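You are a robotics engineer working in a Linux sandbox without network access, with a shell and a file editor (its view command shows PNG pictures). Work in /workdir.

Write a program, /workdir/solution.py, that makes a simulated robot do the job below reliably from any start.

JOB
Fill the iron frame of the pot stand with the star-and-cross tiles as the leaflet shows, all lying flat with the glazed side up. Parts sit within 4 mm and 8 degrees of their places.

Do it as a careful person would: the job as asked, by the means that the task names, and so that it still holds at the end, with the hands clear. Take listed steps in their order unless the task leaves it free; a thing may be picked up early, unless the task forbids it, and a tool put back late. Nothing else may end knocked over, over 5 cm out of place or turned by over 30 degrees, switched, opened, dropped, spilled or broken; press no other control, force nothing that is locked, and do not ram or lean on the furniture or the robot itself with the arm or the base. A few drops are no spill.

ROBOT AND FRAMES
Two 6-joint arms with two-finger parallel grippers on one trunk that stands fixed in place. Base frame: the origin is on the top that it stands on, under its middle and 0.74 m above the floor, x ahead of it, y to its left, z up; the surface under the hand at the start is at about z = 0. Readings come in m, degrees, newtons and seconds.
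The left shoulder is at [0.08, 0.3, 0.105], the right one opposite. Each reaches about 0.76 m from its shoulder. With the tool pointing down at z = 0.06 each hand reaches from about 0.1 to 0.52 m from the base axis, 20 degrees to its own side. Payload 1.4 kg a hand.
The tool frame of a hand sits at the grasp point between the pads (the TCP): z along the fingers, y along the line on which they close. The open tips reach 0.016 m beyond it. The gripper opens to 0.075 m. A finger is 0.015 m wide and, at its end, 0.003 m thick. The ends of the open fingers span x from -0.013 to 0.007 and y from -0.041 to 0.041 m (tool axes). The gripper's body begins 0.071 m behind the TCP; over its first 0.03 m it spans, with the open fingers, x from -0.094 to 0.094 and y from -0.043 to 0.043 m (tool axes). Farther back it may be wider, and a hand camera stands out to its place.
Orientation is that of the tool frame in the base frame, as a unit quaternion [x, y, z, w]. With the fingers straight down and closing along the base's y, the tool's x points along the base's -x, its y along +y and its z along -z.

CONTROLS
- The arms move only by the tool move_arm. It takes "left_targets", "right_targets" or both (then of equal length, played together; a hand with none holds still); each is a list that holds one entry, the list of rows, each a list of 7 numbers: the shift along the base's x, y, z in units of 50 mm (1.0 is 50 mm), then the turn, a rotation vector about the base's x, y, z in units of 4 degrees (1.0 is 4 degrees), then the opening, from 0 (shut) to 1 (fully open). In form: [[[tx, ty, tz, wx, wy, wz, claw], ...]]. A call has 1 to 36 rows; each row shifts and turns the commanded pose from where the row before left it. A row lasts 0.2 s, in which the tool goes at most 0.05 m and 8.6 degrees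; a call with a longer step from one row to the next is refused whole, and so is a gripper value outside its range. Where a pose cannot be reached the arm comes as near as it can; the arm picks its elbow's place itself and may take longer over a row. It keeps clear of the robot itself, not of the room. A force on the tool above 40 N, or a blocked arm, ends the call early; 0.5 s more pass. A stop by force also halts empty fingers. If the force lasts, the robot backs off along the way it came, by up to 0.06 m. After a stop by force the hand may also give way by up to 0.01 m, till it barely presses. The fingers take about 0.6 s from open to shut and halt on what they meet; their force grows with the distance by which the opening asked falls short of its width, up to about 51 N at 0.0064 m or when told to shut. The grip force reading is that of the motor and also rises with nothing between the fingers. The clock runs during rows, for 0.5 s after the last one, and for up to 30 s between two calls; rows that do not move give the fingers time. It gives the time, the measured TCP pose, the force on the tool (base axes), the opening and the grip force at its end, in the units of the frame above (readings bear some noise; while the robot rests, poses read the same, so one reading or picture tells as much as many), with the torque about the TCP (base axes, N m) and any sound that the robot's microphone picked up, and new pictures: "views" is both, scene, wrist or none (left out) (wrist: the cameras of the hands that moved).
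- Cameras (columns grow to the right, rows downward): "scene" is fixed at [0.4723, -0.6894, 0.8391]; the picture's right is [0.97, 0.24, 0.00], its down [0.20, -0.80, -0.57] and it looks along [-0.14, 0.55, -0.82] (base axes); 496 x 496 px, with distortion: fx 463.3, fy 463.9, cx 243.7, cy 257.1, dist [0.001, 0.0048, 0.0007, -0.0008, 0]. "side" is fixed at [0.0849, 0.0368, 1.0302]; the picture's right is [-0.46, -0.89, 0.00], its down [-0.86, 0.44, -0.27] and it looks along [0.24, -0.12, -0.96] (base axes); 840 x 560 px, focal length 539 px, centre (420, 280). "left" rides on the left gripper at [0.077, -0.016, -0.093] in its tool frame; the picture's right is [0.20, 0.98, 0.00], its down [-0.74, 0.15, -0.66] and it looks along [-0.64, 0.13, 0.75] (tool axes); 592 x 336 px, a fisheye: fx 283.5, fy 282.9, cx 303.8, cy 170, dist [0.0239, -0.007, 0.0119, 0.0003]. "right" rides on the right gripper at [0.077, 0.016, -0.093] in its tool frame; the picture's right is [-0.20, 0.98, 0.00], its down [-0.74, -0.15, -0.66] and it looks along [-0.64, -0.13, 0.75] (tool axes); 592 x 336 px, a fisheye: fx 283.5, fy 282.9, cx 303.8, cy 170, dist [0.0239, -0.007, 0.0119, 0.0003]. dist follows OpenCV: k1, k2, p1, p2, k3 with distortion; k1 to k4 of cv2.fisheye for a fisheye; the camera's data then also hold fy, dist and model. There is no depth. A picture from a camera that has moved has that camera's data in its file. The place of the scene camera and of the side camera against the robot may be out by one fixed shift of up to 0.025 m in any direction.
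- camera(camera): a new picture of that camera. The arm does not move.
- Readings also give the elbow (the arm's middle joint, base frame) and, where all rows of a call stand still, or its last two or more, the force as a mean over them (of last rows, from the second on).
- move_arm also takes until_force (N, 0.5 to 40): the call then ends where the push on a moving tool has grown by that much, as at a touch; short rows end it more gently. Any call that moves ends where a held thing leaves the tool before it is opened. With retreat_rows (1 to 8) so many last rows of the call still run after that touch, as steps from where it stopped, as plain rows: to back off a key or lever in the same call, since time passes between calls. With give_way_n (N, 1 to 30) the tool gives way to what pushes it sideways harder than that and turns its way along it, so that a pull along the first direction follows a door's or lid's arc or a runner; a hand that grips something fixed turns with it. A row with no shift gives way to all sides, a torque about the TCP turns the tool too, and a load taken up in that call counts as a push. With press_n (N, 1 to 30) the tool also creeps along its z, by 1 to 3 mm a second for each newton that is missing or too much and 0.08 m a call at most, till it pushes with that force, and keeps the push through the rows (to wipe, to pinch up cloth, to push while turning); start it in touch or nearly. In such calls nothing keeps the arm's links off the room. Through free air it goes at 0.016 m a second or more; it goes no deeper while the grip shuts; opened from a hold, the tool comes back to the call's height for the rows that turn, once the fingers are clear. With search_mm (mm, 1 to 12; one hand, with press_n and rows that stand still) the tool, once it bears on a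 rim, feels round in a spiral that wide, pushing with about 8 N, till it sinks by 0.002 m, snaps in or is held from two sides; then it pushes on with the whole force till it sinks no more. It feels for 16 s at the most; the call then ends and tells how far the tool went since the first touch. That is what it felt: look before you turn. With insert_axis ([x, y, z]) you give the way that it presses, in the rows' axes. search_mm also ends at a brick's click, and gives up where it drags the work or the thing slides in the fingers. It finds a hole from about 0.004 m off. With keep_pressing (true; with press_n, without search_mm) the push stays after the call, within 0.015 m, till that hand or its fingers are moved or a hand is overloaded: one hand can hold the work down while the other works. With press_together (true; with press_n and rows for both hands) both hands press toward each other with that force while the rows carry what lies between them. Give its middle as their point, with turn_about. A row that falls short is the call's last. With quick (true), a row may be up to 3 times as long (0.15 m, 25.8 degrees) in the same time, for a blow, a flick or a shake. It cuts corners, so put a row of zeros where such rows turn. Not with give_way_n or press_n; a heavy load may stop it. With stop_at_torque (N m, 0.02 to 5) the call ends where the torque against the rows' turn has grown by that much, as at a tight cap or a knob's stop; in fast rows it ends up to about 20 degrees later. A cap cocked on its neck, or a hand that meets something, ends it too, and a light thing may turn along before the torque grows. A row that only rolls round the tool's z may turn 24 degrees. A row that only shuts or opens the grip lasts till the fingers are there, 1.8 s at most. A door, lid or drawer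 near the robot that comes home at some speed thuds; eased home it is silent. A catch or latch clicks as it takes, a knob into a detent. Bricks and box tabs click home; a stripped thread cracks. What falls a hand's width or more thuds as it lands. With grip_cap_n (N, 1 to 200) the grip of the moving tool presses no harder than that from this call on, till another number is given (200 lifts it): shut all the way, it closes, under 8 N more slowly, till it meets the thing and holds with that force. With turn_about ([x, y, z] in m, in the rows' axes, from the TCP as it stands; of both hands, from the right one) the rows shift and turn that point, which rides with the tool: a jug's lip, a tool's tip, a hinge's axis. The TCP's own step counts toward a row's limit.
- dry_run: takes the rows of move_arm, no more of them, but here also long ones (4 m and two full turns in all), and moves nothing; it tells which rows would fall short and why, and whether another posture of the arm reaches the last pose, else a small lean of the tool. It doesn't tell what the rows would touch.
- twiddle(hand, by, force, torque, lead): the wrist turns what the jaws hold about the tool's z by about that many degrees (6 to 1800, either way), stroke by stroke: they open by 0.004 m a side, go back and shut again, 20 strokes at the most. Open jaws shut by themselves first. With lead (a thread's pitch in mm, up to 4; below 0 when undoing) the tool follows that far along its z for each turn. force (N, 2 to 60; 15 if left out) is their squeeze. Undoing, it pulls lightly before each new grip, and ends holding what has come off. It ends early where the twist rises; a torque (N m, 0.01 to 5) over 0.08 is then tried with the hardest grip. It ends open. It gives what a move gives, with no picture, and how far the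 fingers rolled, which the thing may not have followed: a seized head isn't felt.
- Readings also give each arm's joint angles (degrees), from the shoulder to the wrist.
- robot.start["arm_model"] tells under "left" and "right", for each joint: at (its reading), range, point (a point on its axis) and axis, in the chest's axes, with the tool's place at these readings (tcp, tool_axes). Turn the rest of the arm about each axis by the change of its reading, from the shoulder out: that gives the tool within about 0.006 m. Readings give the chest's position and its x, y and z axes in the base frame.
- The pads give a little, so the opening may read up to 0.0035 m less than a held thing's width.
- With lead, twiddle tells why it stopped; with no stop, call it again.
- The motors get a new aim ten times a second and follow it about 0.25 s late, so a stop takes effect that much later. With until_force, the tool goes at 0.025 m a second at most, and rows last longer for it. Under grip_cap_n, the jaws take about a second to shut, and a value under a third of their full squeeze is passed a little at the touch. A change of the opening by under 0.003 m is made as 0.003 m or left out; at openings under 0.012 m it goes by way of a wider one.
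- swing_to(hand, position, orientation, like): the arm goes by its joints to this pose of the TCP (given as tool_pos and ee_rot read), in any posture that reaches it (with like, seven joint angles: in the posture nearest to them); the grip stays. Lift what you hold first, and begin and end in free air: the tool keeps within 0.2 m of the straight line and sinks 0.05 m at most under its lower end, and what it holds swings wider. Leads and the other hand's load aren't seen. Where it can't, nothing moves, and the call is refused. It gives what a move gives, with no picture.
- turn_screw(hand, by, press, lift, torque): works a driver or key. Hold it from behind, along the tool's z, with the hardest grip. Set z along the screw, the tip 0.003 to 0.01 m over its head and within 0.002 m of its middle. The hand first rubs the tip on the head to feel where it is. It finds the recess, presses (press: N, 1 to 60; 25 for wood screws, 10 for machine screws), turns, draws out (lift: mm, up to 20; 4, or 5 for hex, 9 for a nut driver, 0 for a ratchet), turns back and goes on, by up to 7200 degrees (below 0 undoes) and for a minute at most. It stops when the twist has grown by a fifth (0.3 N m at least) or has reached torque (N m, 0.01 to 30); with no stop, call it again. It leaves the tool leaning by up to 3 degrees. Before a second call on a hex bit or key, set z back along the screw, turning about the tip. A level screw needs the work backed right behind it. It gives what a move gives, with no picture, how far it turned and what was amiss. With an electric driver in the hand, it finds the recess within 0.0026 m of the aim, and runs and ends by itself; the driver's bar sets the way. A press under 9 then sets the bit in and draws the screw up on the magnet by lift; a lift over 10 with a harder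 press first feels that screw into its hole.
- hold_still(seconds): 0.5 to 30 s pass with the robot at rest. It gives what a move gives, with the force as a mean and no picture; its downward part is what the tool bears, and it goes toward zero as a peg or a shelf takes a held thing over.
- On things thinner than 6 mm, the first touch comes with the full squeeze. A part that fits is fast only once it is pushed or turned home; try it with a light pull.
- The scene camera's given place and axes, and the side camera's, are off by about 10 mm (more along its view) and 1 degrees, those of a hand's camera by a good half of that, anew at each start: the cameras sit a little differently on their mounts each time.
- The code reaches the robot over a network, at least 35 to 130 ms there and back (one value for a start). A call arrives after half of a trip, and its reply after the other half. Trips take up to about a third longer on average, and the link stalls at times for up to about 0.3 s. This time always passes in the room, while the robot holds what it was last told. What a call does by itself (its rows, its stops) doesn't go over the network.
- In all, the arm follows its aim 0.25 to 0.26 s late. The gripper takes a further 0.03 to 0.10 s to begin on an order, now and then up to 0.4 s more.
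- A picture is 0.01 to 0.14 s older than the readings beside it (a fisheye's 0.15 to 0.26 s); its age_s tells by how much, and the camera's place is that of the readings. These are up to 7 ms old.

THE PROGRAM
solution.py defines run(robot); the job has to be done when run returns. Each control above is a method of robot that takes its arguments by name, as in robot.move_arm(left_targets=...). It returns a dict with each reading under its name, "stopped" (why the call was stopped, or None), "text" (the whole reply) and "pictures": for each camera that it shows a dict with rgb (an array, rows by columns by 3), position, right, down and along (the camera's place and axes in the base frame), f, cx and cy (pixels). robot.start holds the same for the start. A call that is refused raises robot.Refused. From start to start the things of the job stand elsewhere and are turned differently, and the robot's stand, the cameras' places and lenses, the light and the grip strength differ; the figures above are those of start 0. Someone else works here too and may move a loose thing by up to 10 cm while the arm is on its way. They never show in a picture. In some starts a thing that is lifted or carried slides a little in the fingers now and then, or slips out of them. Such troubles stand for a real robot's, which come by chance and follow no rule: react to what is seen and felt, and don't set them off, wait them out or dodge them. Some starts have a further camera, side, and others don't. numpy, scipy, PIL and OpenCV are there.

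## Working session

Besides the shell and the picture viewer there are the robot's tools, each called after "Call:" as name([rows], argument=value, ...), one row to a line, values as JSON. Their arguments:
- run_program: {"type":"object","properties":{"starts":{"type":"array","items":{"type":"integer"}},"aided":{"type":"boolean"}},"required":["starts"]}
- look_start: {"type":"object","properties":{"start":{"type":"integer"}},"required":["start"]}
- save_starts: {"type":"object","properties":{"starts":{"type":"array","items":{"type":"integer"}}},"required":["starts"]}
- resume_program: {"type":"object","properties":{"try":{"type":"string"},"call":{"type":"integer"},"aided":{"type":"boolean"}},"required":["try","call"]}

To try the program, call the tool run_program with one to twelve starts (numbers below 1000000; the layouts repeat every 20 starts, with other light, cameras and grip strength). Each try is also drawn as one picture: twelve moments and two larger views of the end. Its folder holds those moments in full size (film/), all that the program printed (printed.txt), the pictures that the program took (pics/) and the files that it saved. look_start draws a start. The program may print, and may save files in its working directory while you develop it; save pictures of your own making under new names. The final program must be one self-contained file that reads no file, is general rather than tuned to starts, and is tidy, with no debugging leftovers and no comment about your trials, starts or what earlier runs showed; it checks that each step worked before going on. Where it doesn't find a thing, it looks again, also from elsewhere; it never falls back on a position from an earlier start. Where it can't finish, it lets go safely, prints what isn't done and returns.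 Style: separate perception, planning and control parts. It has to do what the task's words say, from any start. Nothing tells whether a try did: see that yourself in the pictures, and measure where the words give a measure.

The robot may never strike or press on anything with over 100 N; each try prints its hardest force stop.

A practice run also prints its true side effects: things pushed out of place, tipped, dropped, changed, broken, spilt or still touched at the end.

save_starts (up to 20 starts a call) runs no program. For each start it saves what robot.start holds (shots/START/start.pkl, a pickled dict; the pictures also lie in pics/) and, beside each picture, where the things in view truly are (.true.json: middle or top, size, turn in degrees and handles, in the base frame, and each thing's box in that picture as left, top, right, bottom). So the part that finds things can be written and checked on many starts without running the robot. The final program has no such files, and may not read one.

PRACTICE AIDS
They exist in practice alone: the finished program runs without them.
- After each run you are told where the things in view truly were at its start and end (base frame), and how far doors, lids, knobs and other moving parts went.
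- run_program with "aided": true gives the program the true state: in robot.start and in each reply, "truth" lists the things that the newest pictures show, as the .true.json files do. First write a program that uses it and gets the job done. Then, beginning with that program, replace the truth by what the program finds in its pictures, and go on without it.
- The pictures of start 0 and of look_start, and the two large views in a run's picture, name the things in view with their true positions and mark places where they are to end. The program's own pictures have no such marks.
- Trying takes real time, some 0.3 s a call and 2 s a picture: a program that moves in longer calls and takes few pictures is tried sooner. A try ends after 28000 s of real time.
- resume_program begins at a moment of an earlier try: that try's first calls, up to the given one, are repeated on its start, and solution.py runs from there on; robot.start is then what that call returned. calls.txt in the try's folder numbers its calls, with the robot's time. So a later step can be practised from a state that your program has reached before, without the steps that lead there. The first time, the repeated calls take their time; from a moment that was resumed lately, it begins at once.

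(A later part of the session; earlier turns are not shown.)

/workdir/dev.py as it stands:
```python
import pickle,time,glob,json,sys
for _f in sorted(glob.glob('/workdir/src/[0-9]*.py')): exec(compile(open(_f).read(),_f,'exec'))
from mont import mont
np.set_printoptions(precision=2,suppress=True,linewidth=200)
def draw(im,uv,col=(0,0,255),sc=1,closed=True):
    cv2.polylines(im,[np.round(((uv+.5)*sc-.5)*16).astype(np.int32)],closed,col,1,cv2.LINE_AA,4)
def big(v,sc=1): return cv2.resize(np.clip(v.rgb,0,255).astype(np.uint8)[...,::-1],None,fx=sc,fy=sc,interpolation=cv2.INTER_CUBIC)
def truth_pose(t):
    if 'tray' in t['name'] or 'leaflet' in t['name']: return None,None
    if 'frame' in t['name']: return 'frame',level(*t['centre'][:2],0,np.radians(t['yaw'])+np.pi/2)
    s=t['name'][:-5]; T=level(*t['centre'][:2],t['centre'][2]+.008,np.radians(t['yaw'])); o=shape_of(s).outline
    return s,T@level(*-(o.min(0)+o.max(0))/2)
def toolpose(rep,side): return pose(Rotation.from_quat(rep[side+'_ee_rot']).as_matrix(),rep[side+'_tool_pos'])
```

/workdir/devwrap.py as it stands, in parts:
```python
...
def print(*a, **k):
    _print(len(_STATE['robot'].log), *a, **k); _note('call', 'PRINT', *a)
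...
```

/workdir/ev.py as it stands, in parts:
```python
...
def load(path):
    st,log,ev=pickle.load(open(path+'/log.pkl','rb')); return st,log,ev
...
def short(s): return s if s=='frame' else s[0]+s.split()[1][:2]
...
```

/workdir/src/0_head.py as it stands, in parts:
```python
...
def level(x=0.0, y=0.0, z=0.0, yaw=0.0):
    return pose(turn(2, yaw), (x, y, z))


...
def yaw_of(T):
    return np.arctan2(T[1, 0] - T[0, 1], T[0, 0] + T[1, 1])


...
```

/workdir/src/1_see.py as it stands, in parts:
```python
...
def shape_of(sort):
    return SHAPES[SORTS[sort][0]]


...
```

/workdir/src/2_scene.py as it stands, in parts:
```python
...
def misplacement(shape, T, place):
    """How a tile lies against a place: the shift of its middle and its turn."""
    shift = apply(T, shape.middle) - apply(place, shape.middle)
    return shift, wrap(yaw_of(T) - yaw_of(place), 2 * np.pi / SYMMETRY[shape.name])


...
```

Call:
run_program(starts=[36,37,38,39,40,41,42,43,44,45,46,47], aided=true)

```text
start 36: the program ran to its end; ended at 1337 s after 899 calls; force stops 0; side effects: none; picture: runs/014_start36/film.png
truly, at the start (base frame, m): iron tile frame middle [0.374, -0.09, 0.009], turned -92.0 degrees; teal edge tile middle [0.268, -0.342, 0.014], turned -100.0 degrees; yellow corner tile middle [0.327, -0.472, 0.014], turned -102.0 degrees; cream star tile middle [0.458, 0.239, 0.014], turned -93.0 degrees; teal edge tile middle [0.337, -0.347, 0.014], turned -93.0 degrees; yellow corner tile middle [0.399, -0.474, 0.014], turned -87.0 degrees; yellow corner tile middle [0.464, -0.484, 0.014], turned -96.0 degrees; teal edge tile middle [0.406, -0.355, 0.014], turned -98.0 degrees; blue star tile middle [0.455, 0.099, 0.014], turned -86.0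 degrees; blue star tile middle [0.282, 0.242, 0.014], turned -100.0 degrees; teal edge tile middle [0.474, -0.36, 0.014], turned -91.0 degrees; cream star tile middle [0.279, 0.102, 0.014], turned -79.0 degrees; yellow corner tile middle [0.262, -0.462, 0.014], turned -92.0 degrees; teal cross tile middle [0.368, 0.17, 0.014], turned -86.0 degrees; star tile tray middle [0.368, 0.17, 0.007], turned -91.0 degrees; edge tile tray middle [0.365, -0.401, 0.007], turned -96.0 degrees
truly, at the end (base frame, m): iron tile frame middle [0.374, -0.09, 0.009], turned -92.0 degrees; teal edge tile middle [0.319, -0.085, 0.015], turned -92.0 degrees; yellow corner tile middle [0.317, -0.143, 0.015], turned -2.0 degrees; cream star tile middle [0.336, -0.125, 0.015], turned 176.0 degrees; teal edge tile middle [0.375, -0.035, 0.015], turned 178.0 degrees; yellow corner tile middle [0.321, -0.033, 0.015], turned -92.0 degrees; yellow corner tile middle [0.428, -0.147, 0.015], turned 88.0 degrees; teal edge tile middle [0.374, -0.145, 0.015], turned -2.0 degrees; blue star tile middle [0.339, -0.051, 0.015], turned 87.0 degrees; blue star tile middle [0.41, -0.127, 0.015], turned -47.0 degrees; teal edge tile middle [0.429, -0.093, 0.015], turned 88.0 degrees; cream star tile middle [0.413, -0.055, 0.015], turned 86.0 degrees; yellow corner tile middle [0.431, -0.036, 0.015], turned 178.0 degrees; teal cross tile middle [0.375, -0.091, 0.015], turned 178.0 degrees; edge tile tray middle [0.365, -0.401, 0.007], turned -96.0 degrees; star tile tray middle [0.368, 0.17, 0.007], turned -91.0 degrees
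899 All tiles lie flat in their places.
899 calls 899 time 1337.4

start 37: the program ran to its end; ended at 1173 s after 813 calls; force stops 0; side effects: none; picture: runs/014_start37/film.png
truly, at the start (base frame, m): iron tile frame middle [0.357, -0.225, 0.009], turned -67.0 degrees; teal edge tile middle [0.227, -0.45, 0.014], turned -94.0 degrees; yellow corner tile middle [0.298, -0.573, 0.014], turned -96.0 degrees; cream star tile middle [0.356, 0.127, 0.014], turned -88.0 degrees; teal edge tile middle [0.296, -0.448, 0.014], turned -87.0 degrees; yellow corner tile middle [0.37, -0.568, 0.014], turned -81.0 degrees; yellow corner tile middle [0.436, -0.571, 0.014], turned -90.0 degrees; teal edge tile middle [0.365, -0.449, 0.014], turned -92.0 degrees; blue star tile middle [0.367, -0.013, 0.014], turned -81.0 degrees; blue star tile middle [0.181, 0.113, 0.014], turned -95.0 degrees; teal edge tile middle [0.434, -0.447, 0.014], turned -85.0 degrees; cream star tile middle [0.191, -0.026, 0.014], turned -74.0 degrees; yellow corner tile middle [0.233, -0.57, 0.014], turned -86.0 degrees; teal cross tile middle [0.274, 0.05, 0.014], turned -81.0 degrees; edge tile tray middle [0.329, -0.499, 0.007], turned -90.0 degrees; star tile tray middle [0.274, 0.05, 0.007], turned -86.0 degrees
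truly, at the end (base frame, m): iron tile frame middle [0.357, -0.225, 0.009], turned -67.0 degrees; teal edge tile middle [0.306, -0.246, 0.015], turned -67.0 degrees; yellow corner tile middle [0.284, -0.196, 0.015], turned -67.0 degrees; cream star tile middle [0.376, -0.176, 0.015], turned -112.0 degrees; teal edge tile middle [0.378, -0.275, 0.015], turned 22.0 degrees; yellow corner tile middle [0.386, -0.153, 0.015], turned -157.0 degrees; yellow corner tile middle [0.429, -0.255, 0.015], turned 113.0 degrees; teal edge tile middle [0.335, -0.174, 0.015], turned -158.0 degrees; blue star tile middle [0.404, -0.244, 0.015], turned 158.0 degrees; blue star tile middle [0.308, -0.205, 0.015], turned 22.0 degrees; teal edge tile middle [0.407, -0.205, 0.015], turned 112.0 degrees; cream star tile middle [0.337, -0.273, 0.015], turned -157.0 degrees; yellow corner tile middle [0.327, -0.297, 0.015], turned 23.0 degrees; teal cross tile middle [0.355, -0.226, 0.015], turned -67.0 degrees; edge tile tray middle [0.329, -0.499, 0.007], turned -90.0 degrees; pot stand leaflet middle [0.597, -0.22, 0.133], turned -90.0 degrees
813 All tiles lie flat in their places.
813 calls 813 time 1173.2

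start 38: the program ran to its end; ended at 1184 s after 765 calls; force stops 0; side effects: none; picture: runs/014_start38/film.png
truly, at the start (base frame, m): iron tile frame middle [0.38, -0.12, 0.009], turned -79.0 degrees; teal edge tile middle [0.254, -0.346, 0.014], turned -95.0 degrees; yellow corner tile middle [0.323, -0.47, 0.014], turned -97.0 degrees; cream star tile middle [0.406, 0.215, 0.014], turned -89.0 degrees; teal edge tile middle [0.323, -0.345, 0.014], turned -88.0 degrees; yellow corner tile middle [0.395, -0.467, 0.014], turned -82.0 degrees; yellow corner tile middle [0.461, -0.471, 0.014], turned -91.0 degrees; teal edge tile middle [0.392, -0.348, 0.014], turned -93.0 degrees; blue star tile middle [0.414, 0.075, 0.014], turned -82.0 degrees; blue star tile middle [0.23, 0.205, 0.014], turned -96.0 degrees; teal edge tile middle [0.461, -0.347, 0.014], turned -86.0 degrees; cream star tile middle [0.238, 0.066, 0.014], turned -75.0 degrees; yellow corner tile middle [0.258, -0.467, 0.014], turned -87.0 degrees; teal cross tile middle [0.322, 0.14, 0.014], turned -82.0 degrees; star tile tray middle [0.322, 0.14, 0.007], turned -87.0 degrees; edge tile tray middle [0.355, -0.397, 0.007], turned -91.0 degrees
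truly, at the end (base frame, m): iron tile frame middle [0.38, -0.12, 0.009], turned -79.0 degrees; teal edge tile middle [0.326, -0.13, 0.015], turned -79.0 degrees; yellow corner tile middle [0.423, -0.055, 0.015], turned -169.0 degrees; cream star tile middle [0.409, -0.077, 0.015], turned -127.0 degrees; teal edge tile middle [0.367, -0.067, 0.015], turned -169.0 degrees; yellow corner tile middle [0.315, -0.077, 0.015], turned -79.0 degrees; yellow corner tile middle [0.444, -0.164, 0.015], turned 101.0 degrees; teal edge tile middle [0.391, -0.174, 0.015], turned 11.0 degrees; blue star tile middle [0.336, -0.092, 0.015], turned 56.0 degrees; blue star tile middle [0.422, -0.15, 0.015], turned -126.0 degrees; teal edge tile middle [0.434, -0.112, 0.015], turned 101.0 degrees; cream star tile middle [0.35, -0.164, 0.015], turned 54.0 degrees; yellow corner tile middle [0.336, -0.185, 0.015], turned 10.0 degrees; teal cross tile middle [0.38, -0.12, 0.015], turned -169.0 degrees; edge tile tray middle [0.355, -0.397, 0.007], turned -91.0 degrees; star tile tray middle [0.322, 0.14, 0.007], turned -87.0 degrees
765 All tiles lie flat in their places.
765 calls 765 time 1183.6

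start 39: the program ran to its end; ended at 1102 s after 718 calls; force stops 0; side effects: none; picture: runs/014_start39/film.png
truly, at the start (base frame, m): iron tile frame middle [0.367, -0.121, 0.009], turned -122.0 degrees; teal edge tile middle [0.273, -0.351, 0.014], turned -94.0 degrees; yellow corner tile middle [0.344, -0.474, 0.014], turned -96.0 degrees; cream star tile middle [0.423, 0.233, 0.014], turned -97.0 degrees; teal edge tile middle [0.342, -0.349, 0.014], turned -87.0 degrees; yellow corner tile middle [0.416, -0.47, 0.014], turned -81.0 degrees; yellow corner tile middle [0.482, -0.473, 0.014], turned -90.0 degrees; teal edge tile middle [0.411, -0.351, 0.014], turned -92.0 degrees; blue star tile middle [0.411, 0.094, 0.014], turned -90.0 degrees; blue star tile middle [0.248, 0.248, 0.014], turned -104.0 degrees; teal edge tile middle [0.48, -0.348, 0.014], turned -85.0 degrees; cream star tile middle [0.236, 0.109, 0.014], turned -83.0 degrees; yellow corner tile middle [0.279, -0.471, 0.014], turned -86.0 degrees; teal cross tile middle [0.33, 0.171, 0.014], turned -90.0 degrees; edge tile tray middle [0.375, -0.4, 0.007], turned -90.0 degrees; star tile tray middle [0.33, 0.171, 0.007], turned -95.0 degrees
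truly, at the end (base frame, m): iron tile frame middle [0.367, -0.121, 0.009], turned -122.0 degrees; teal edge tile middle [0.32, -0.092, 0.015], turned -122.0 degrees; yellow corner tile middle [0.444, -0.104, 0.015], turned 148.0 degrees; cream star tile middle [0.316, -0.132, 0.015], turned -122.0 degrees; teal edge tile middle [0.395, -0.073, 0.015], turned 147.0 degrees; yellow corner tile middle [0.384, -0.196, 0.015], turned 57.0 degrees; yellow corner tile middle [0.291, -0.138, 0.015], turned -32.0 degrees; teal edge tile middle [0.339, -0.168, 0.015], turned -33.0 degrees; blue star tile middle [0.378, -0.171, 0.015], turned 12.0 degrees; blue star tile middle [0.356, -0.07, 0.015], turned 58.0 degrees; teal edge tile middle [0.413, -0.151, 0.015], turned 58.0 degrees; cream star tile middle [0.419, -0.109, 0.015], turned 57.0 degrees; yellow corner tile middle [0.35, -0.045, 0.015], turned -122.0 degrees; teal cross tile middle [0.366, -0.121, 0.015], turned -123.0 degrees; edge tile tray middle [0.375, -0.4, 0.007], turned -90.0 degrees; star tile tray middle [0.33, 0.171, 0.007], turned -95.0 degrees
718 All tiles lie flat in their places.
718 calls 718 time 1101.6

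start 40: the program ran to its end; ended at 1447 s after 939 calls; force stops 0; side effects: none; picture: runs/014_start40/film.png
truly, at the start (base frame, m): iron tile frame middle [0.412, -0.163, 0.009], turned -106.0 degrees; teal edge tile middle [0.264, -0.394, 0.014], turned -96.0 degrees; yellow corner tile middle [0.331, -0.52, 0.014], turned -98.0 degrees; cream star tile middle [0.458, 0.184, 0.014], turned -91.0 degrees; teal edge tile middle [0.333, -0.394, 0.014], turned -89.0 degrees; yellow corner tile middle [0.404, -0.517, 0.014], turned -83.0 degrees; yellow corner tile middle [0.469, -0.522, 0.014], turned -92.0 degrees; teal edge tile middle [0.402, -0.398, 0.014], turned -94.0 degrees; blue star tile middle [0.461, 0.044, 0.014], turned -84.0 degrees; blue star tile middle [0.282, 0.18, 0.014], turned -98.0 degrees; teal edge tile middle [0.471, -0.398, 0.014], turned -87.0 degrees; cream star tile middle [0.285, 0.04, 0.014], turned -77.0 degrees; yellow corner tile middle [0.266, -0.515, 0.014], turned -88.0 degrees; teal cross tile middle [0.372, 0.112, 0.014], turned -84.0 degrees; star tile tray middle [0.372, 0.112, 0.007], turned -89.0 degrees; edge tile tray middle [0.364, -0.446, 0.007], turned -92.0 degrees
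truly, at the end (base frame, m): iron tile frame middle [0.412, -0.163, 0.009], turned -106.0 degrees; teal edge tile middle [0.36, -0.147, 0.015], turned -106.0 degrees; yellow corner tile middle [0.374, -0.095, 0.015], turned -105.0 degrees; cream star tile middle [0.458, -0.137, 0.015], turned -150.0 degrees; teal edge tile middle [0.398, -0.216, 0.015], turned -16.0 degrees; yellow corner tile middle [0.449, -0.231, 0.015], turned 75.0 degrees; yellow corner tile middle [0.481, -0.125, 0.015], turned 164.0 degrees; teal edge tile middle [0.426, -0.11, 0.015], turned 164.0 degrees; blue star tile middle [0.387, -0.119, 0.015], turned -61.0 degrees; blue star tile middle [0.437, -0.209, 0.015], turned 75.0 degrees; teal edge tile middle [0.465, -0.179, 0.015], turned 75.0 degrees; cream star tile middle [0.367, -0.188, 0.015], turned 74.0 degrees; yellow corner tile middle [0.344, -0.201, 0.015], turned -16.0 degrees; teal cross tile middle [0.412, -0.163, 0.015], turned -107.0 degrees; edge tile tray middle [0.364, -0.446, 0.007], turned -92.0 degrees; star tile tray middle [0.372, 0.112, 0.007], turned -89.0 degrees
853 Setback: the teal cross tile is not where it was.
939 All tiles lie flat in their places.
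939 calls 939 time 1446.7

start 41: the program ran to its end; ended at 1147 s after 756 calls; force stops 0; side effects: none; picture: runs/014_start41/film.png
truly, at the start (base frame, m): iron tile frame middle [0.355, -0.223, 0.009], turned -75.0 degrees; teal edge tile middle [0.273, -0.451, 0.014], turned -94.0 degrees; yellow corner tile middle [0.344, -0.574, 0.014], turned -96.0 degrees; cream star tile middle [0.42, 0.134, 0.014], turned -86.0 degrees; teal edge tile middle [0.342, -0.449, 0.014], turned -87.0 degrees; yellow corner tile middle [0.416, -0.57, 0.014], turned -81.0 degrees; yellow corner tile middle [0.482, -0.573, 0.014], turned -90.0 degrees; teal edge tile middle [0.411, -0.451, 0.014], turned -92.0 degrees; blue star tile middle [0.435, -0.005, 0.014], turned -79.0 degrees; blue star tile middle [0.245, 0.115, 0.014], turned -93.0 degrees; teal edge tile middle [0.48, -0.448, 0.014], turned -85.0 degrees; cream star tile middle [0.26, -0.024, 0.014], turned -72.0 degrees; yellow corner tile middle [0.279, -0.571, 0.014], turned -86.0 degrees; teal cross tile middle [0.34, 0.055, 0.014], turned -79.0 degrees; edge tile tray middle [0.375, -0.5, 0.007], turned -90.0 degrees; star tile tray middle [0.34, 0.055, 0.007], turned -84.0 degrees
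truly, at the end (base frame, m): iron tile frame middle [0.355, -0.223, 0.009], turned -75.0 degrees; teal edge tile middle [0.301, -0.235, 0.015], turned -75.0 degrees; yellow corner tile middle [0.423, -0.262, 0.015], turned 105.0 degrees; cream star tile middle [0.381, -0.177, 0.015], turned -166.0 degrees; teal edge tile middle [0.371, -0.276, 0.015], turned 15.0 degrees; yellow corner tile middle [0.316, -0.29, 0.015], turned 15.0 degrees; yellow corner tile middle [0.287, -0.184, 0.015], turned -75.0 degrees; teal edge tile middle [0.408, -0.21, 0.015], turned 106.0 degrees; blue star tile middle [0.401, -0.249, 0.015], turned 106.0 degrees; blue star tile middle [0.31, -0.197, 0.015], turned -120.0 degrees; teal edge tile middle [0.339, -0.17, 0.015], turned -165.0 degrees; cream star tile middle [0.329, -0.268, 0.015], turned 104.0 degrees; yellow corner tile middle [0.393, -0.155, 0.015], turned -165.0 degrees; teal cross tile middle [0.356, -0.224, 0.015], turned -74.0 degrees; edge tile tray middle [0.375, -0.5, 0.007], turned -90.0 degrees; star tile tray middle [0.34, 0.055, 0.007], turned -84.0 degrees
756 All tiles lie flat in their places.
756 calls 756 time 1146.5

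start 42: the program ran to its end; ended at 1352 s after 871 calls; force stops 0; side effects: none; picture: runs/014_start42/film.png
truly, at the start (base frame, m): iron tile frame middle [0.396, -0.223, 0.009], turned -85.0 degrees; teal edge tile middle [0.273, -0.451, 0.014], turned -94.0 degrees; yellow corner tile middle [0.344, -0.574, 0.014], turned -96.0 degrees; cream star tile middle [0.422, 0.118, 0.014], turned -90.0 degrees; teal edge tile middle [0.342, -0.449, 0.014], turned -87.0 degrees; yellow corner tile middle [0.416, -0.57, 0.014], turned -81.0 degrees; yellow corner tile middle [0.482, -0.573, 0.014], turned -90.0 degrees; teal edge tile middle [0.411, -0.451, 0.014], turned -92.0 degrees; blue star tile middle [0.427, -0.022, 0.014], turned -83.0 degrees; blue star tile middle [0.246, 0.112, 0.014], turned -97.0 degrees; teal edge tile middle [0.48, -0.448, 0.014], turned -85.0 degrees; cream star tile middle [0.251, -0.028, 0.014], turned -76.0 degrees; yellow corner tile middle [0.279, -0.571, 0.014], turned -86.0 degrees; teal cross tile middle [0.337, 0.045, 0.014], turned -83.0 degrees; edge tile tray middle [0.375, -0.5, 0.007], turned -90.0 degrees; star tile tray middle [0.337, 0.045, 0.007], turned -88.0 degrees
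truly, at the end (base frame, m): iron tile frame middle [0.396, -0.223, 0.009], turned -85.0 degrees; teal edge tile middle [0.341, -0.225, 0.015], turned -85.0 degrees; yellow corner tile middle [0.456, -0.273, 0.015], turned 95.0 degrees; cream star tile middle [0.429, -0.182, 0.015], turned 3.0 degrees; teal edge tile middle [0.401, -0.277, 0.015], turned 6.0 degrees; yellow corner tile middle [0.346, -0.283, 0.015], turned 5.0 degrees; yellow corner tile middle [0.335, -0.172, 0.015], turned -85.0 degrees; teal edge tile middle [0.388, -0.168, 0.015], turned -175.0 degrees; blue star tile middle [0.355, -0.189, 0.015], turned 50.0 degrees; blue star tile middle [0.435, -0.256, 0.015], turned 6.0 degrees; teal edge tile middle [0.45, -0.219, 0.015], turned 95.0 degrees; cream star tile middle [0.362, -0.262, 0.015], turned -176.0 degrees; yellow corner tile middle [0.446, -0.162, 0.015], turned -175.0 degrees; teal cross tile middle [0.394, -0.221, 0.015], turned -86.0 degrees; edge tile tray middle [0.375, -0.5, 0.007], turned -90.0 degrees; star tile tray middle [0.337, 0.045, 0.007], turned -88.0 degrees
871 All tiles lie flat in their places.
871 calls 871 time 1352.0

start 43: the program ran to its end; ended at 1108 s after 750 calls; force stops 0; side effects: none; picture: runs/014_start43/film.png
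truly, at the start (base frame, m): iron tile frame middle [0.405, -0.176, 0.009], turned -90.0 degrees; teal edge tile middle [0.273, -0.451, 0.014], turned -94.0 degrees; yellow corner tile middle [0.344, -0.574, 0.014], turned -96.0 degrees; cream star tile middle [0.456, 0.137, 0.014], turned -94.0 degrees; teal edge tile middle [0.342, -0.449, 0.014], turned -87.0 degrees; yellow corner tile middle [0.416, -0.57, 0.014], turned -81.0 degrees; yellow corner tile middle [0.482, -0.573, 0.014], turned -90.0 degrees; teal edge tile middle [0.411, -0.451, 0.014], turned -92.0 degrees; blue star tile middle [0.45, -0.003, 0.014], turned -87.0 degrees; blue star tile middle [0.28, 0.144, 0.014], turned -101.0 degrees; teal edge tile middle [0.48, -0.448, 0.014], turned -85.0 degrees; cream star tile middle [0.274, 0.004, 0.014], turned -80.0 degrees; yellow corner tile middle [0.279, -0.571, 0.014], turned -86.0 degrees; teal cross tile middle [0.365, 0.07, 0.014], turned -87.0 degrees; edge tile tray middle [0.375, -0.5, 0.007], turned -90.0 degrees; star tile tray middle [0.365, 0.07, 0.007], turned -92.0 degrees
truly, at the end (base frame, m): iron tile frame middle [0.405, -0.176, 0.009], turned -90.0 degrees; teal edge tile middle [0.404, -0.121, 0.015], turned 180.0 degrees; yellow corner tile middle [0.35, -0.232, 0.015], turned 0.0 degrees; cream star tile middle [0.443, -0.14, 0.015], turned 178.0 degrees; teal edge tile middle [0.407, -0.231, 0.015], turned 0.0 degrees; yellow corner tile middle [0.461, -0.231, 0.015], turned 90.0 degrees; yellow corner tile middle [0.35, -0.121, 0.015], turned -90.0 degrees; teal edge tile middle [0.35, -0.176, 0.015], turned -90.0 degrees; blue star tile middle [0.368, -0.139, 0.015], turned 180.0 degrees; blue star tile middle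 [0.442, -0.213, 0.015], turned -135.0 degrees; teal edge tile middle [0.46, -0.177, 0.015], turned 90.0 degrees; cream star tile middle [0.37, -0.213, 0.015], turned 45.0 degrees; yellow corner tile middle [0.461, -0.121, 0.015], turned -180.0 degrees; teal cross tile middle [0.406, -0.176, 0.015], turned -91.0 degrees; edge tile tray middle [0.375, -0.5, 0.007], turned -90.0 degrees; star tile tray middle [0.365, 0.07, 0.007], turned -92.0 degrees
750 All tiles lie flat in their places.
750 calls 750 time 1108.2

start 44: the program ran to its end; ended at 1435 s after 967 calls; force stops 0; side effects: none; picture: runs/014_start44/film.png
truly, at the start (base frame, m): iron tile frame middle [0.419, -0.142, 0.009], turned -81.0 degrees; teal edge tile middle [0.257, -0.345, 0.014], turned -96.0 degrees; yellow corner tile middle [0.323, -0.471, 0.014], turned -98.0 degrees; cream star tile middle [0.438, 0.2, 0.014], turned -99.0 degrees; teal edge tile middle [0.326, -0.346, 0.014], turned -89.0 degrees; yellow corner tile middle [0.395, -0.469, 0.014], turned -83.0 degrees; yellow corner tile middle [0.461, -0.475, 0.014], turned -92.0 degrees; teal edge tile middle [0.395, -0.35, 0.014], turned -94.0 degrees; blue star tile middle [0.422, 0.061, 0.014], turned -92.0 degrees; blue star tile middle [0.263, 0.221, 0.014], turned -106.0 degrees; teal edge tile middle [0.464, -0.35, 0.014], turned -87.0 degrees; cream star tile middle [0.247, 0.082, 0.014], turned -85.0 degrees; yellow corner tile middle [0.258, -0.465, 0.014], turned -88.0 degrees; teal cross tile middle [0.342, 0.141, 0.014], turned -92.0 degrees; star tile tray middle [0.342, 0.141, 0.007], turned -97.0 degrees; edge tile tray middle [0.357, -0.398, 0.007], turned -92.0 degrees
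truly, at the end (base frame, m): iron tile frame middle [0.419, -0.142, 0.009], turned -81.0 degrees; teal edge tile middle [0.41, -0.088, 0.015], turned -170.0 degrees; yellow corner tile middle [0.465, -0.078, 0.015], turned -171.0 degrees; cream star tile middle [0.449, -0.099, 0.015], turned 99.0 degrees; teal edge tile middle [0.429, -0.196, 0.015], turned 9.0 degrees; yellow corner tile middle [0.356, -0.096, 0.015], turned -81.0 degrees; yellow corner tile middle [0.483, -0.188, 0.015], turned 99.0 degrees; teal edge tile middle [0.365, -0.149, 0.015], turned -81.0 degrees; blue star tile middle [0.461, -0.173, 0.015], turned -125.0 degrees; blue star tile middle [0.377, -0.111, 0.015], turned 54.0 degrees; teal edge tile middle [0.474, -0.134, 0.015], turned 100.0 degrees; cream star tile middle [0.389, -0.185, 0.015], turned 53.0 degrees; yellow corner tile middle [0.374, -0.205, 0.015], turned 8.0 degrees; teal cross tile middle [0.42, -0.144, 0.015], turned 9.0 degrees; edge tile tray middle [0.357, -0.398, 0.007], turned -92.0 degrees; star tile tray middle [0.342, 0.141, 0.007], turned -97.0 degrees
255 Setback: the teal edge tile is not where it was.
967 All tiles lie flat in their places.
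967 calls 967 time 1434.8

start 45: the program ran to its end; ended at 1154 s after 753 calls; force stops 0; side effects: none; picture: runs/014_start45/film.png
truly, at the start (base frame, m): iron tile frame middle [0.388, -0.245, 0.009], turned -87.0 degrees; teal edge tile middle [0.273, -0.451, 0.014], turned -94.0 degrees; yellow corner tile middle [0.344, -0.574, 0.014], turned -96.0 degrees; cream star tile middle [0.399, 0.117, 0.014], turned -80.0 degrees; teal edge tile middle [0.342, -0.449, 0.014], turned -87.0 degrees; yellow corner tile middle [0.416, -0.57, 0.014], turned -81.0 degrees; yellow corner tile middle [0.482, -0.573, 0.014], turned -90.0 degrees; teal edge tile middle [0.411, -0.451, 0.014], turned -92.0 degrees; blue star tile middle [0.428, -0.019, 0.014], turned -73.0 degrees; blue star tile middle [0.227, 0.081, 0.014], turned -87.0 degrees; teal edge tile middle [0.48, -0.448, 0.014], turned -85.0 degrees; cream star tile middle [0.256, -0.056, 0.014], turned -66.0 degrees; yellow corner tile middle [0.279, -0.571, 0.014], turned -86.0 degrees; teal cross tile middle [0.327, 0.031, 0.014], turned -73.0 degrees; edge tile tray middle [0.375, -0.5, 0.007], turned -90.0 degrees; star tile tray middle [0.327, 0.031, 0.007], turned -78.0 degrees
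truly, at the end (base frame, m): iron tile frame middle [0.388, -0.245, 0.009], turned -87.0 degrees; teal edge tile middle [0.333, -0.248, 0.015], turned -87.0 degrees; yellow corner tile middle [0.446, -0.297, 0.015], turned 93.0 degrees; cream star tile middle [0.354, -0.284, 0.015], turned -177.0 degrees; teal edge tile middle [0.392, -0.3, 0.015], turned 3.0 degrees; yellow corner tile middle [0.336, -0.303, 0.015], turned 3.0 degrees; yellow corner tile middle [0.33, -0.193, 0.015], turned -87.0 degrees; teal edge tile middle [0.384, -0.19, 0.015], turned -177.0 degrees; blue star tile middle [0.427, -0.28, 0.015], turned 92.0 degrees; blue star tile middle [0.349, -0.21, 0.015], turned -132.0 degrees; teal edge tile middle [0.443, -0.244, 0.015], turned 93.0 degrees; cream star tile middle [0.423, -0.206, 0.015], turned 1.0 degrees; yellow corner tile middle [0.44, -0.186, 0.015], turned -177.0 degrees; teal cross tile middle [0.387, -0.245, 0.015], turned -85.0 degrees; edge tile tray middle [0.375, -0.5, 0.007], turned -90.0 degrees; star tile tray middle [0.327, 0.031, 0.007], turned -78.0 degrees
753 All tiles lie flat in their places.
753 calls 753 time 1154.1

start 46: the program ran to its end; ended at 1190 s after 737 calls; force stops 0; side effects: none; picture: runs/014_start46/film.png
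truly, at the start (base frame, m): iron tile frame middle [0.352, -0.227, 0.009], turned -83.0 degrees; teal edge tile middle [0.273, -0.451, 0.014], turned -94.0 degrees; yellow corner tile middle [0.344, -0.574, 0.014], turned -96.0 degrees; cream star tile middle [0.428, 0.111, 0.014], turned -88.0 degrees; teal edge tile middle [0.342, -0.449, 0.014], turned -87.0 degrees; yellow corner tile middle [0.416, -0.57, 0.014], turned -81.0 degrees; yellow corner tile middle [0.482, -0.573, 0.014], turned -90.0 degrees; teal edge tile middle [0.411, -0.451, 0.014], turned -92.0 degrees; blue star tile middle [0.438, -0.029, 0.014], turned -81.0 degrees; blue star tile middle [0.253, 0.098, 0.014], turned -95.0 degrees; teal edge tile middle [0.48, -0.448, 0.014], turned -85.0 degrees; cream star tile middle [0.263, -0.041, 0.014], turned -74.0 degrees; yellow corner tile middle [0.279, -0.571, 0.014], turned -86.0 degrees; teal cross tile middle [0.346, 0.035, 0.014], turned -81.0 degrees; edge tile tray middle [0.375, -0.5, 0.007], turned -90.0 degrees; star tile tray middle [0.346, 0.035, 0.007], turned -86.0 degrees
truly, at the end (base frame, m): iron tile frame middle [0.352, -0.227, 0.009], turned -83.0 degrees; teal edge tile middle [0.344, -0.173, 0.015], turned -173.0 degrees; yellow corner tile middle [0.4, -0.165, 0.015], turned -173.0 degrees; cream star tile middle [0.383, -0.186, 0.015], turned -83.0 degrees; teal edge tile middle [0.359, -0.281, 0.015], turned 8.0 degrees; yellow corner tile middle [0.414, -0.275, 0.015], turned 97.0 degrees; yellow corner tile middle [0.29, -0.18, 0.015], turned -83.0 degrees; teal edge tile middle [0.407, -0.221, 0.015], turned 97.0 degrees; blue star tile middle [0.394, -0.258, 0.015], turned -127.0 degrees; blue star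 tile middle [0.311, -0.196, 0.015], turned -128.0 degrees; teal edge tile middle [0.298, -0.235, 0.015], turned -83.0 degrees; cream star tile middle [0.32, -0.269, 0.015], turned -172.0 degrees; yellow corner tile middle [0.304, -0.289, 0.015], turned 8.0 degrees; teal cross tile middle [0.351, -0.227, 0.015], turned 7.0 degrees; edge tile tray middle [0.375, -0.5, 0.007], turned -90.0 degrees; pot stand leaflet middle [0.653, -0.209, 0.133], turned -90.0 degrees
737 All tiles lie flat in their places.
737 calls 737 time 1189.8

start 47: the program ran to its end; ended at 1222 s after 805 calls; force stops 0; side effects: none; picture: runs/014_start47/film.png
truly, at the start (base frame, m): iron tile frame middle [0.41, -0.218, 0.009], turned -56.0 degrees; teal edge tile middle [0.273, -0.451, 0.014], turned -94.0 degrees; yellow corner tile middle [0.344, -0.574, 0.014], turned -96.0 degrees; cream star tile middle [0.463, 0.13, 0.014], turned -92.0 degrees; teal edge tile middle [0.342, -0.449, 0.014], turned -87.0 degrees; yellow corner tile middle [0.416, -0.57, 0.014], turned -81.0 degrees; yellow corner tile middle [0.482, -0.573, 0.014], turned -90.0 degrees; teal edge tile middle [0.411, -0.451, 0.014], turned -92.0 degrees; blue star tile middle [0.463, -0.01, 0.014], turned -85.0 degrees; blue star tile middle [0.287, 0.13, 0.014], turned -99.0 degrees; teal edge tile middle [0.48, -0.448, 0.014], turned -85.0 degrees; cream star tile middle [0.287, -0.01, 0.014], turned -78.0 degrees; yellow corner tile middle [0.279, -0.571, 0.014], turned -86.0 degrees; teal cross tile middle [0.375, 0.06, 0.014], turned -85.0 degrees; edge tile tray middle [0.375, -0.5, 0.007], turned -90.0 degrees; star tile tray middle [0.375, 0.06, 0.007], turned -90.0 degrees
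truly, at the end (base frame, m): iron tile frame middle [0.41, -0.218, 0.009], turned -56.0 degrees; teal edge tile middle [0.363, -0.247, 0.015], turned -56.0 degrees; yellow corner tile middle [0.333, -0.203, 0.015], turned -56.0 degrees; cream star tile middle [0.42, -0.166, 0.015], turned -148.0 degrees; teal edge tile middle [0.377, -0.174, 0.015], turned -146.0 degrees; yellow corner tile middle [0.394, -0.294, 0.015], turned 34.0 degrees; yellow corner tile middle [0.425, -0.141, 0.015], turned -146.0 degrees; teal edge tile middle [0.456, -0.189, 0.015], turned 123.0 degrees; blue star tile middle [0.358, -0.208, 0.015], turned -101.0 degrees; blue star tile middle [0.461, -0.228, 0.015], turned 78.0 degrees; teal edge tile middle [0.44, -0.264, 0.015], turned 34.0 degrees; cream star tile middle [0.4, -0.269, 0.015], turned 31.0 degrees; yellow corner tile middle [0.486, -0.233, 0.015], turned 124.0 degrees; teal cross tile middle [0.409, -0.217, 0.015], turned -55.0 degrees; edge tile tray middle [0.375, -0.5, 0.007], turned -90.0 degrees; pot stand leaflet middle [0.644, -0.24, 0.133], turned -90.0 degrees
805 All tiles lie flat in their places.
805 calls 805 time 1222.3
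```

```bash
cd /workdir && python rep.py 014 2>&1 | tail -40
```

```text
014_start36 1337s 899 ok13 worst [3.2 2.  0. ] {'set_down': 1, 'correct': 6, 'shove': 14} slips []
014_start37 1173s 813 ok13 worst [2.2 1.  0. ] {'correct': 1, 'shove': 12} slips []
014_start38 1183s 765 ok13 worst [2.7 3.  0. ] {'correct': 2, 'shove': 11} slips []
014_start39 1101s 718 ok13 worst [2.1 1.  0. ] {'set_down': 2, 'correct': 2, 'shove': 6} slips []
014_start40 1446s 939 ok13 worst [1.8 1.  0. ] {'search': 1, 'set_down': 3, 'correct': 7, 'shove': 12} slips ['665:cst(2mm,5)', '882:tcr(1mm,3)']
     853 Setback: the teal cross tile is not where it was.
014_start41 1146s 756 ok13 worst [2.6 1.  0. ] {'set_down': 1, 'correct': 5, 'shove': 9} slips ['119:yco(0mm,5)', '122:yco(1mm,5)']
014_start42 1352s 871 ok13 worst [3.5 2.  0. ] {'set_down': 1, 'correct': 7, 'shove': 11} slips []
014_start43 1108s 750 ok13 worst [2.2 2.  0. ] {'set_down': 1, 'correct': 1, 'shove': 10} slips []
014_start44 1434s 967 ok13 worst [2.2 1.  0. ] {'search': 1, 'set_down': 1, 'correct': 5, 'shove': 15} slips []
     255 Setback: the teal edge tile is not where it was.
014_start45 1154s 753 ok13 worst [2.1 2.  0. ] {'set_down': 1, 'correct': 2, 'shove': 12} slips []
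014_start46 1189s 737 ok13 worst [2. 1. 0.] {'set_down': 2, 'correct': 1, 'shove': 9} slips []
014_start47 1222s 805 ok13 worst [2.9 3.  0. ] {'set_down': 1, 'correct': 3, 'shove': 11} slips ['116:yco(4mm,1)']
```

View /workdir/runs/014_start47/film.png

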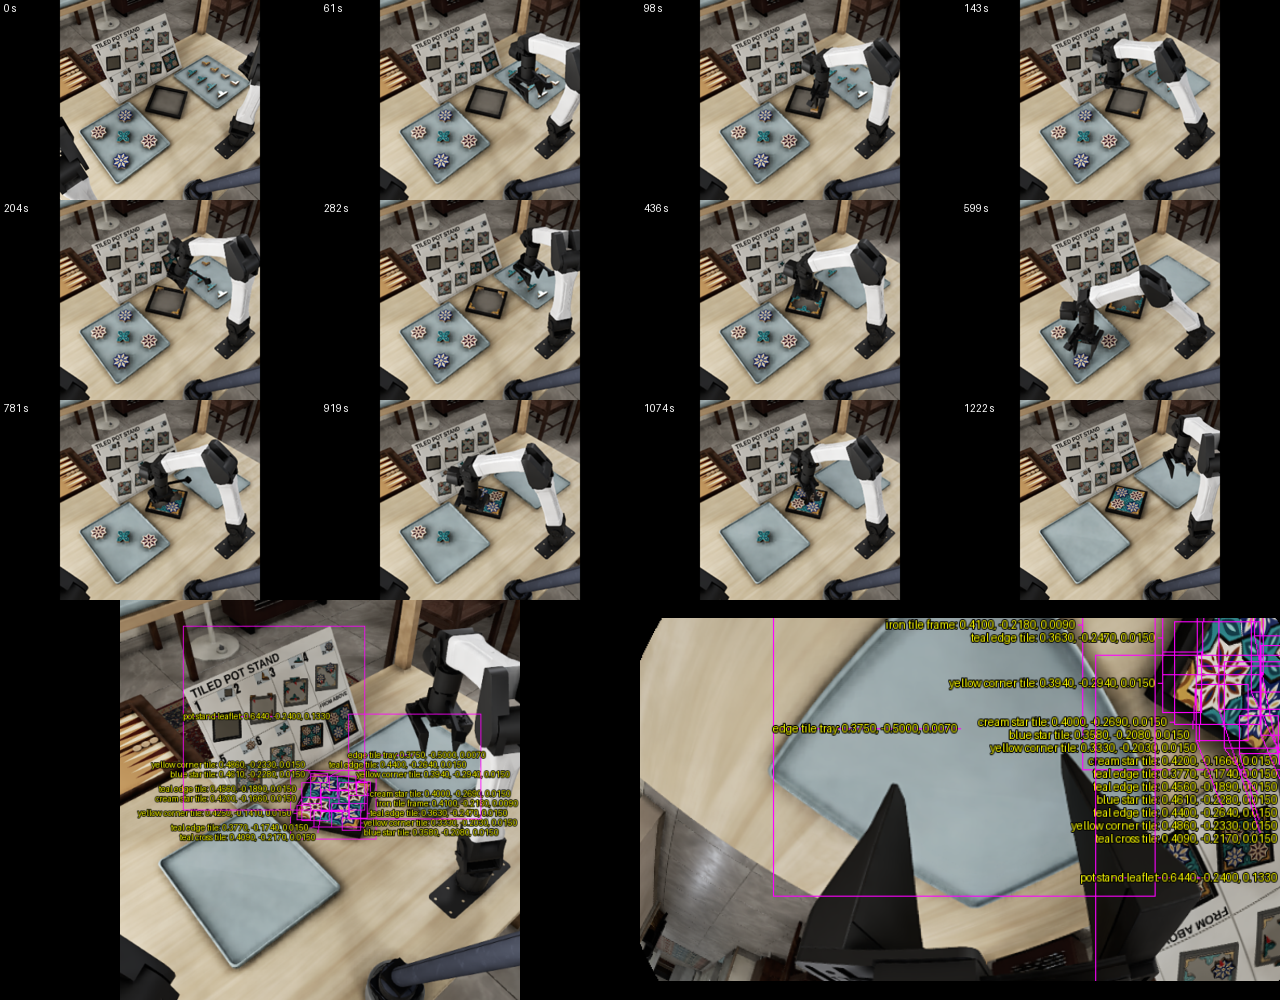

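```bash
cd /workdir && cat > t50.py <<'E'
from ev import *
for a in sys.argv[1:]:
  for p in sorted(glob.glob('runs/%s*'%a)):
    st,log,ev=load(p)
    o=[e for e in ev if e[2]=='obs'][-1][3]
    last=None
    for kw,r in log:
        if r.get('truth') and sum('tile' in t['name'] for t in r['truth'])>=14: last=r['truth']
    out=[]
    if last:
        tr=[(truth_pose(t),t) for t in last]; F=[T for (k,T),t in tr if k=='frame'][0]; F=F@level(yaw=-round(yaw_of(F)/(np.pi/2))*np.pi/2)
    for s,T,pl,fl,seen in o['tiles']:
        if pl is None: continue
        d=misplacement(shape_of(s),inv(o['frame'])@T,pl)[0][:2]*1e3
        t=min((misplacement(shape_of(s),inv(F)@U,pl)[0][:2]*1e3 for (k,U),_ in tr if k==s),key=norm) if last else np.zeros(2)
        out.append((max(norm(d),norm(t)),short(s),d.round(1),t.round(1)))
    out.sort(key=lambda x:-x[0])
    print(p[5:],' | '.join('%s est%s true%s'%x[1:] for x in out[:3]))
E
python t50.py 013 014
```

```text
013_start0 ted est[ 1.4 -0.8] true[ 2.1 -0.4] | yco est[1.2 1. ] true[1.4 1.1] | yco est[1.3 0.6] true[1.5 0.8]
013_start18 ted est[-2.3  1. ] true[-2.6  0.4] | bst est[-1.2  0.7] true[-1.4  1.5] | ted est[-0.9  0.2] true[-2.  -0.3]
013_start28 ted est[-2.4  0.1] true[-3.2 -0.5] | ted est[ 2.7 -1. ] true[ 1.7 -1.2] | tcr est[-2.  -1.6] true[-2.4 -1.1]
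013_start29 tcr est[-1.9 -1.4] true[-2.  -1.7] | yco est[-1.7  0.8] true[-2.5  0.7] | bst est[-0.9  0.5] true[-2.   0.5]
013_start30 ted est[-2.4  0.8] true[-2.5  1.6] | ted est[-0.9  1.4] true[-0.6  2.4] | ted est[ 0.8 -1.6] true[ 0.8 -1.4]
013_start31 tcr est[-1.7 -1.5] true[-2.1 -0.5] | yco est[-0.7  0.6] true[-0.9  1.6] | yco est[1. 1.] true[1.6 0.9]
013_start32 bst est[ 1.2 -1.8] true[ 1.1 -2.2] | ted est[ 1.4 -0.9] true[ 1.7 -1.3] | yco est[-0.8 -0.8] true[-0.4 -1.9]
013_start33 ted est[ 0.8 -2.2] true[ 1.  -3.2] | tcr est[ 2.5 -1.6] true[ 2.4 -1.9] | ted est[ 2.1 -0.7] true[ 1.9 -0.8]
013_start34 tcr est[-1.4 -2.3] true[-1.8 -1.1] | ted est[-1.3  0.7] true[-1.9  1.3] | cst est[-0.8 -1.4] true[-1.3 -1.2]
013_start35 ted est[ 0.7 -2.7] true[ 0.9 -1.8] | tcr est[ 0.7 -2.2] true[ 1.1 -1.8] | ted est[ 1.2 -0.7] true[ 2.2 -0.2]
014_start36 ted est[-1.   2.5] true[-1.   3.1] | bst est[-0.3  1.8] true[-0.3  2.3] | ted est[ 1.2 -0.9] true[ 1.9 -0.8]
014_start37 tcr est[-1.8 -0.7] true[-2.2  0.2] | bst est[-0.8  1.2] true[-0.8  2.1] | yco est[-0.8  0.5] true[-1.4  0.8]
014_start38 ted est[-2.  1.] true[-2.6  0.4] | ted est[ 0.9 -2.2] true[ 0.4 -2.5] | bst est[ 0.2 -1.6] true[-0.8 -2.1]
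014_start39 cst est[0.7 1. ] true[1.2 1.7] | ted est[-1.9  0.7] true[-1.6  1.4] | yco est[1.1 1. ] true[1.9 0.8]
014_start40 ted est[ 0.8 -1.7] true[ 1.2 -0.7] | yco est[1.3 1. ] true[1.4 1.1] | ted est[-1.5  0.8] true[-1.2  0.7]
014_start41 ted est[-0.5  2.4] true[-1.1  2.4] | ted est[ 1.2 -0.8] true[ 1.7 -1.2] | ted est[-1.5  0.7] true[-1.7  1.2]
014_start42 ted est[-2.6  0.6] true[-3.2  1.4] | tcr est[-1.   1.5] true[-1.8  2.5] | ted est[-0.8  2.2] true[-0.8  2.8]
014_start43 ted est[ 1.3 -0.7] true[ 2.  -0.9] | bst est[ 0.5 -1.1] true[ 0.7 -1.6] | yco est[-0.8 -1. ] true[-0.6 -1.6]
014_start44 tcr est[ 0.6 -1.7] true[ 0.7 -2.1] | ted est[-0.3  1.9] true[-0.3  1.5] | yco est[1.  1.1] true[1.  1.6]
014_start45 ted est[ 0.9 -1.9] true[ 0.9 -1.9] | yco est[0.7 1. ] true[0.6 1.8] | ted est[-0.7  0.6] true[-1.1  1. ]
014_start46 cst est[-0.3 -1.2] true[-0.9 -1.8] | bst est[0.4 0. ] true[ 1.7 -0.5] | yco est[-0.7 -0.3] true[-0.7 -1.4]
014_start47 ted est[-2.5  0.5] true[-2.8  0.8] | ted est[-0.7  1.6] true[-1.1  2.2] | ted est[ 0.2 -2.4] true[ 0.2 -1.8]
```

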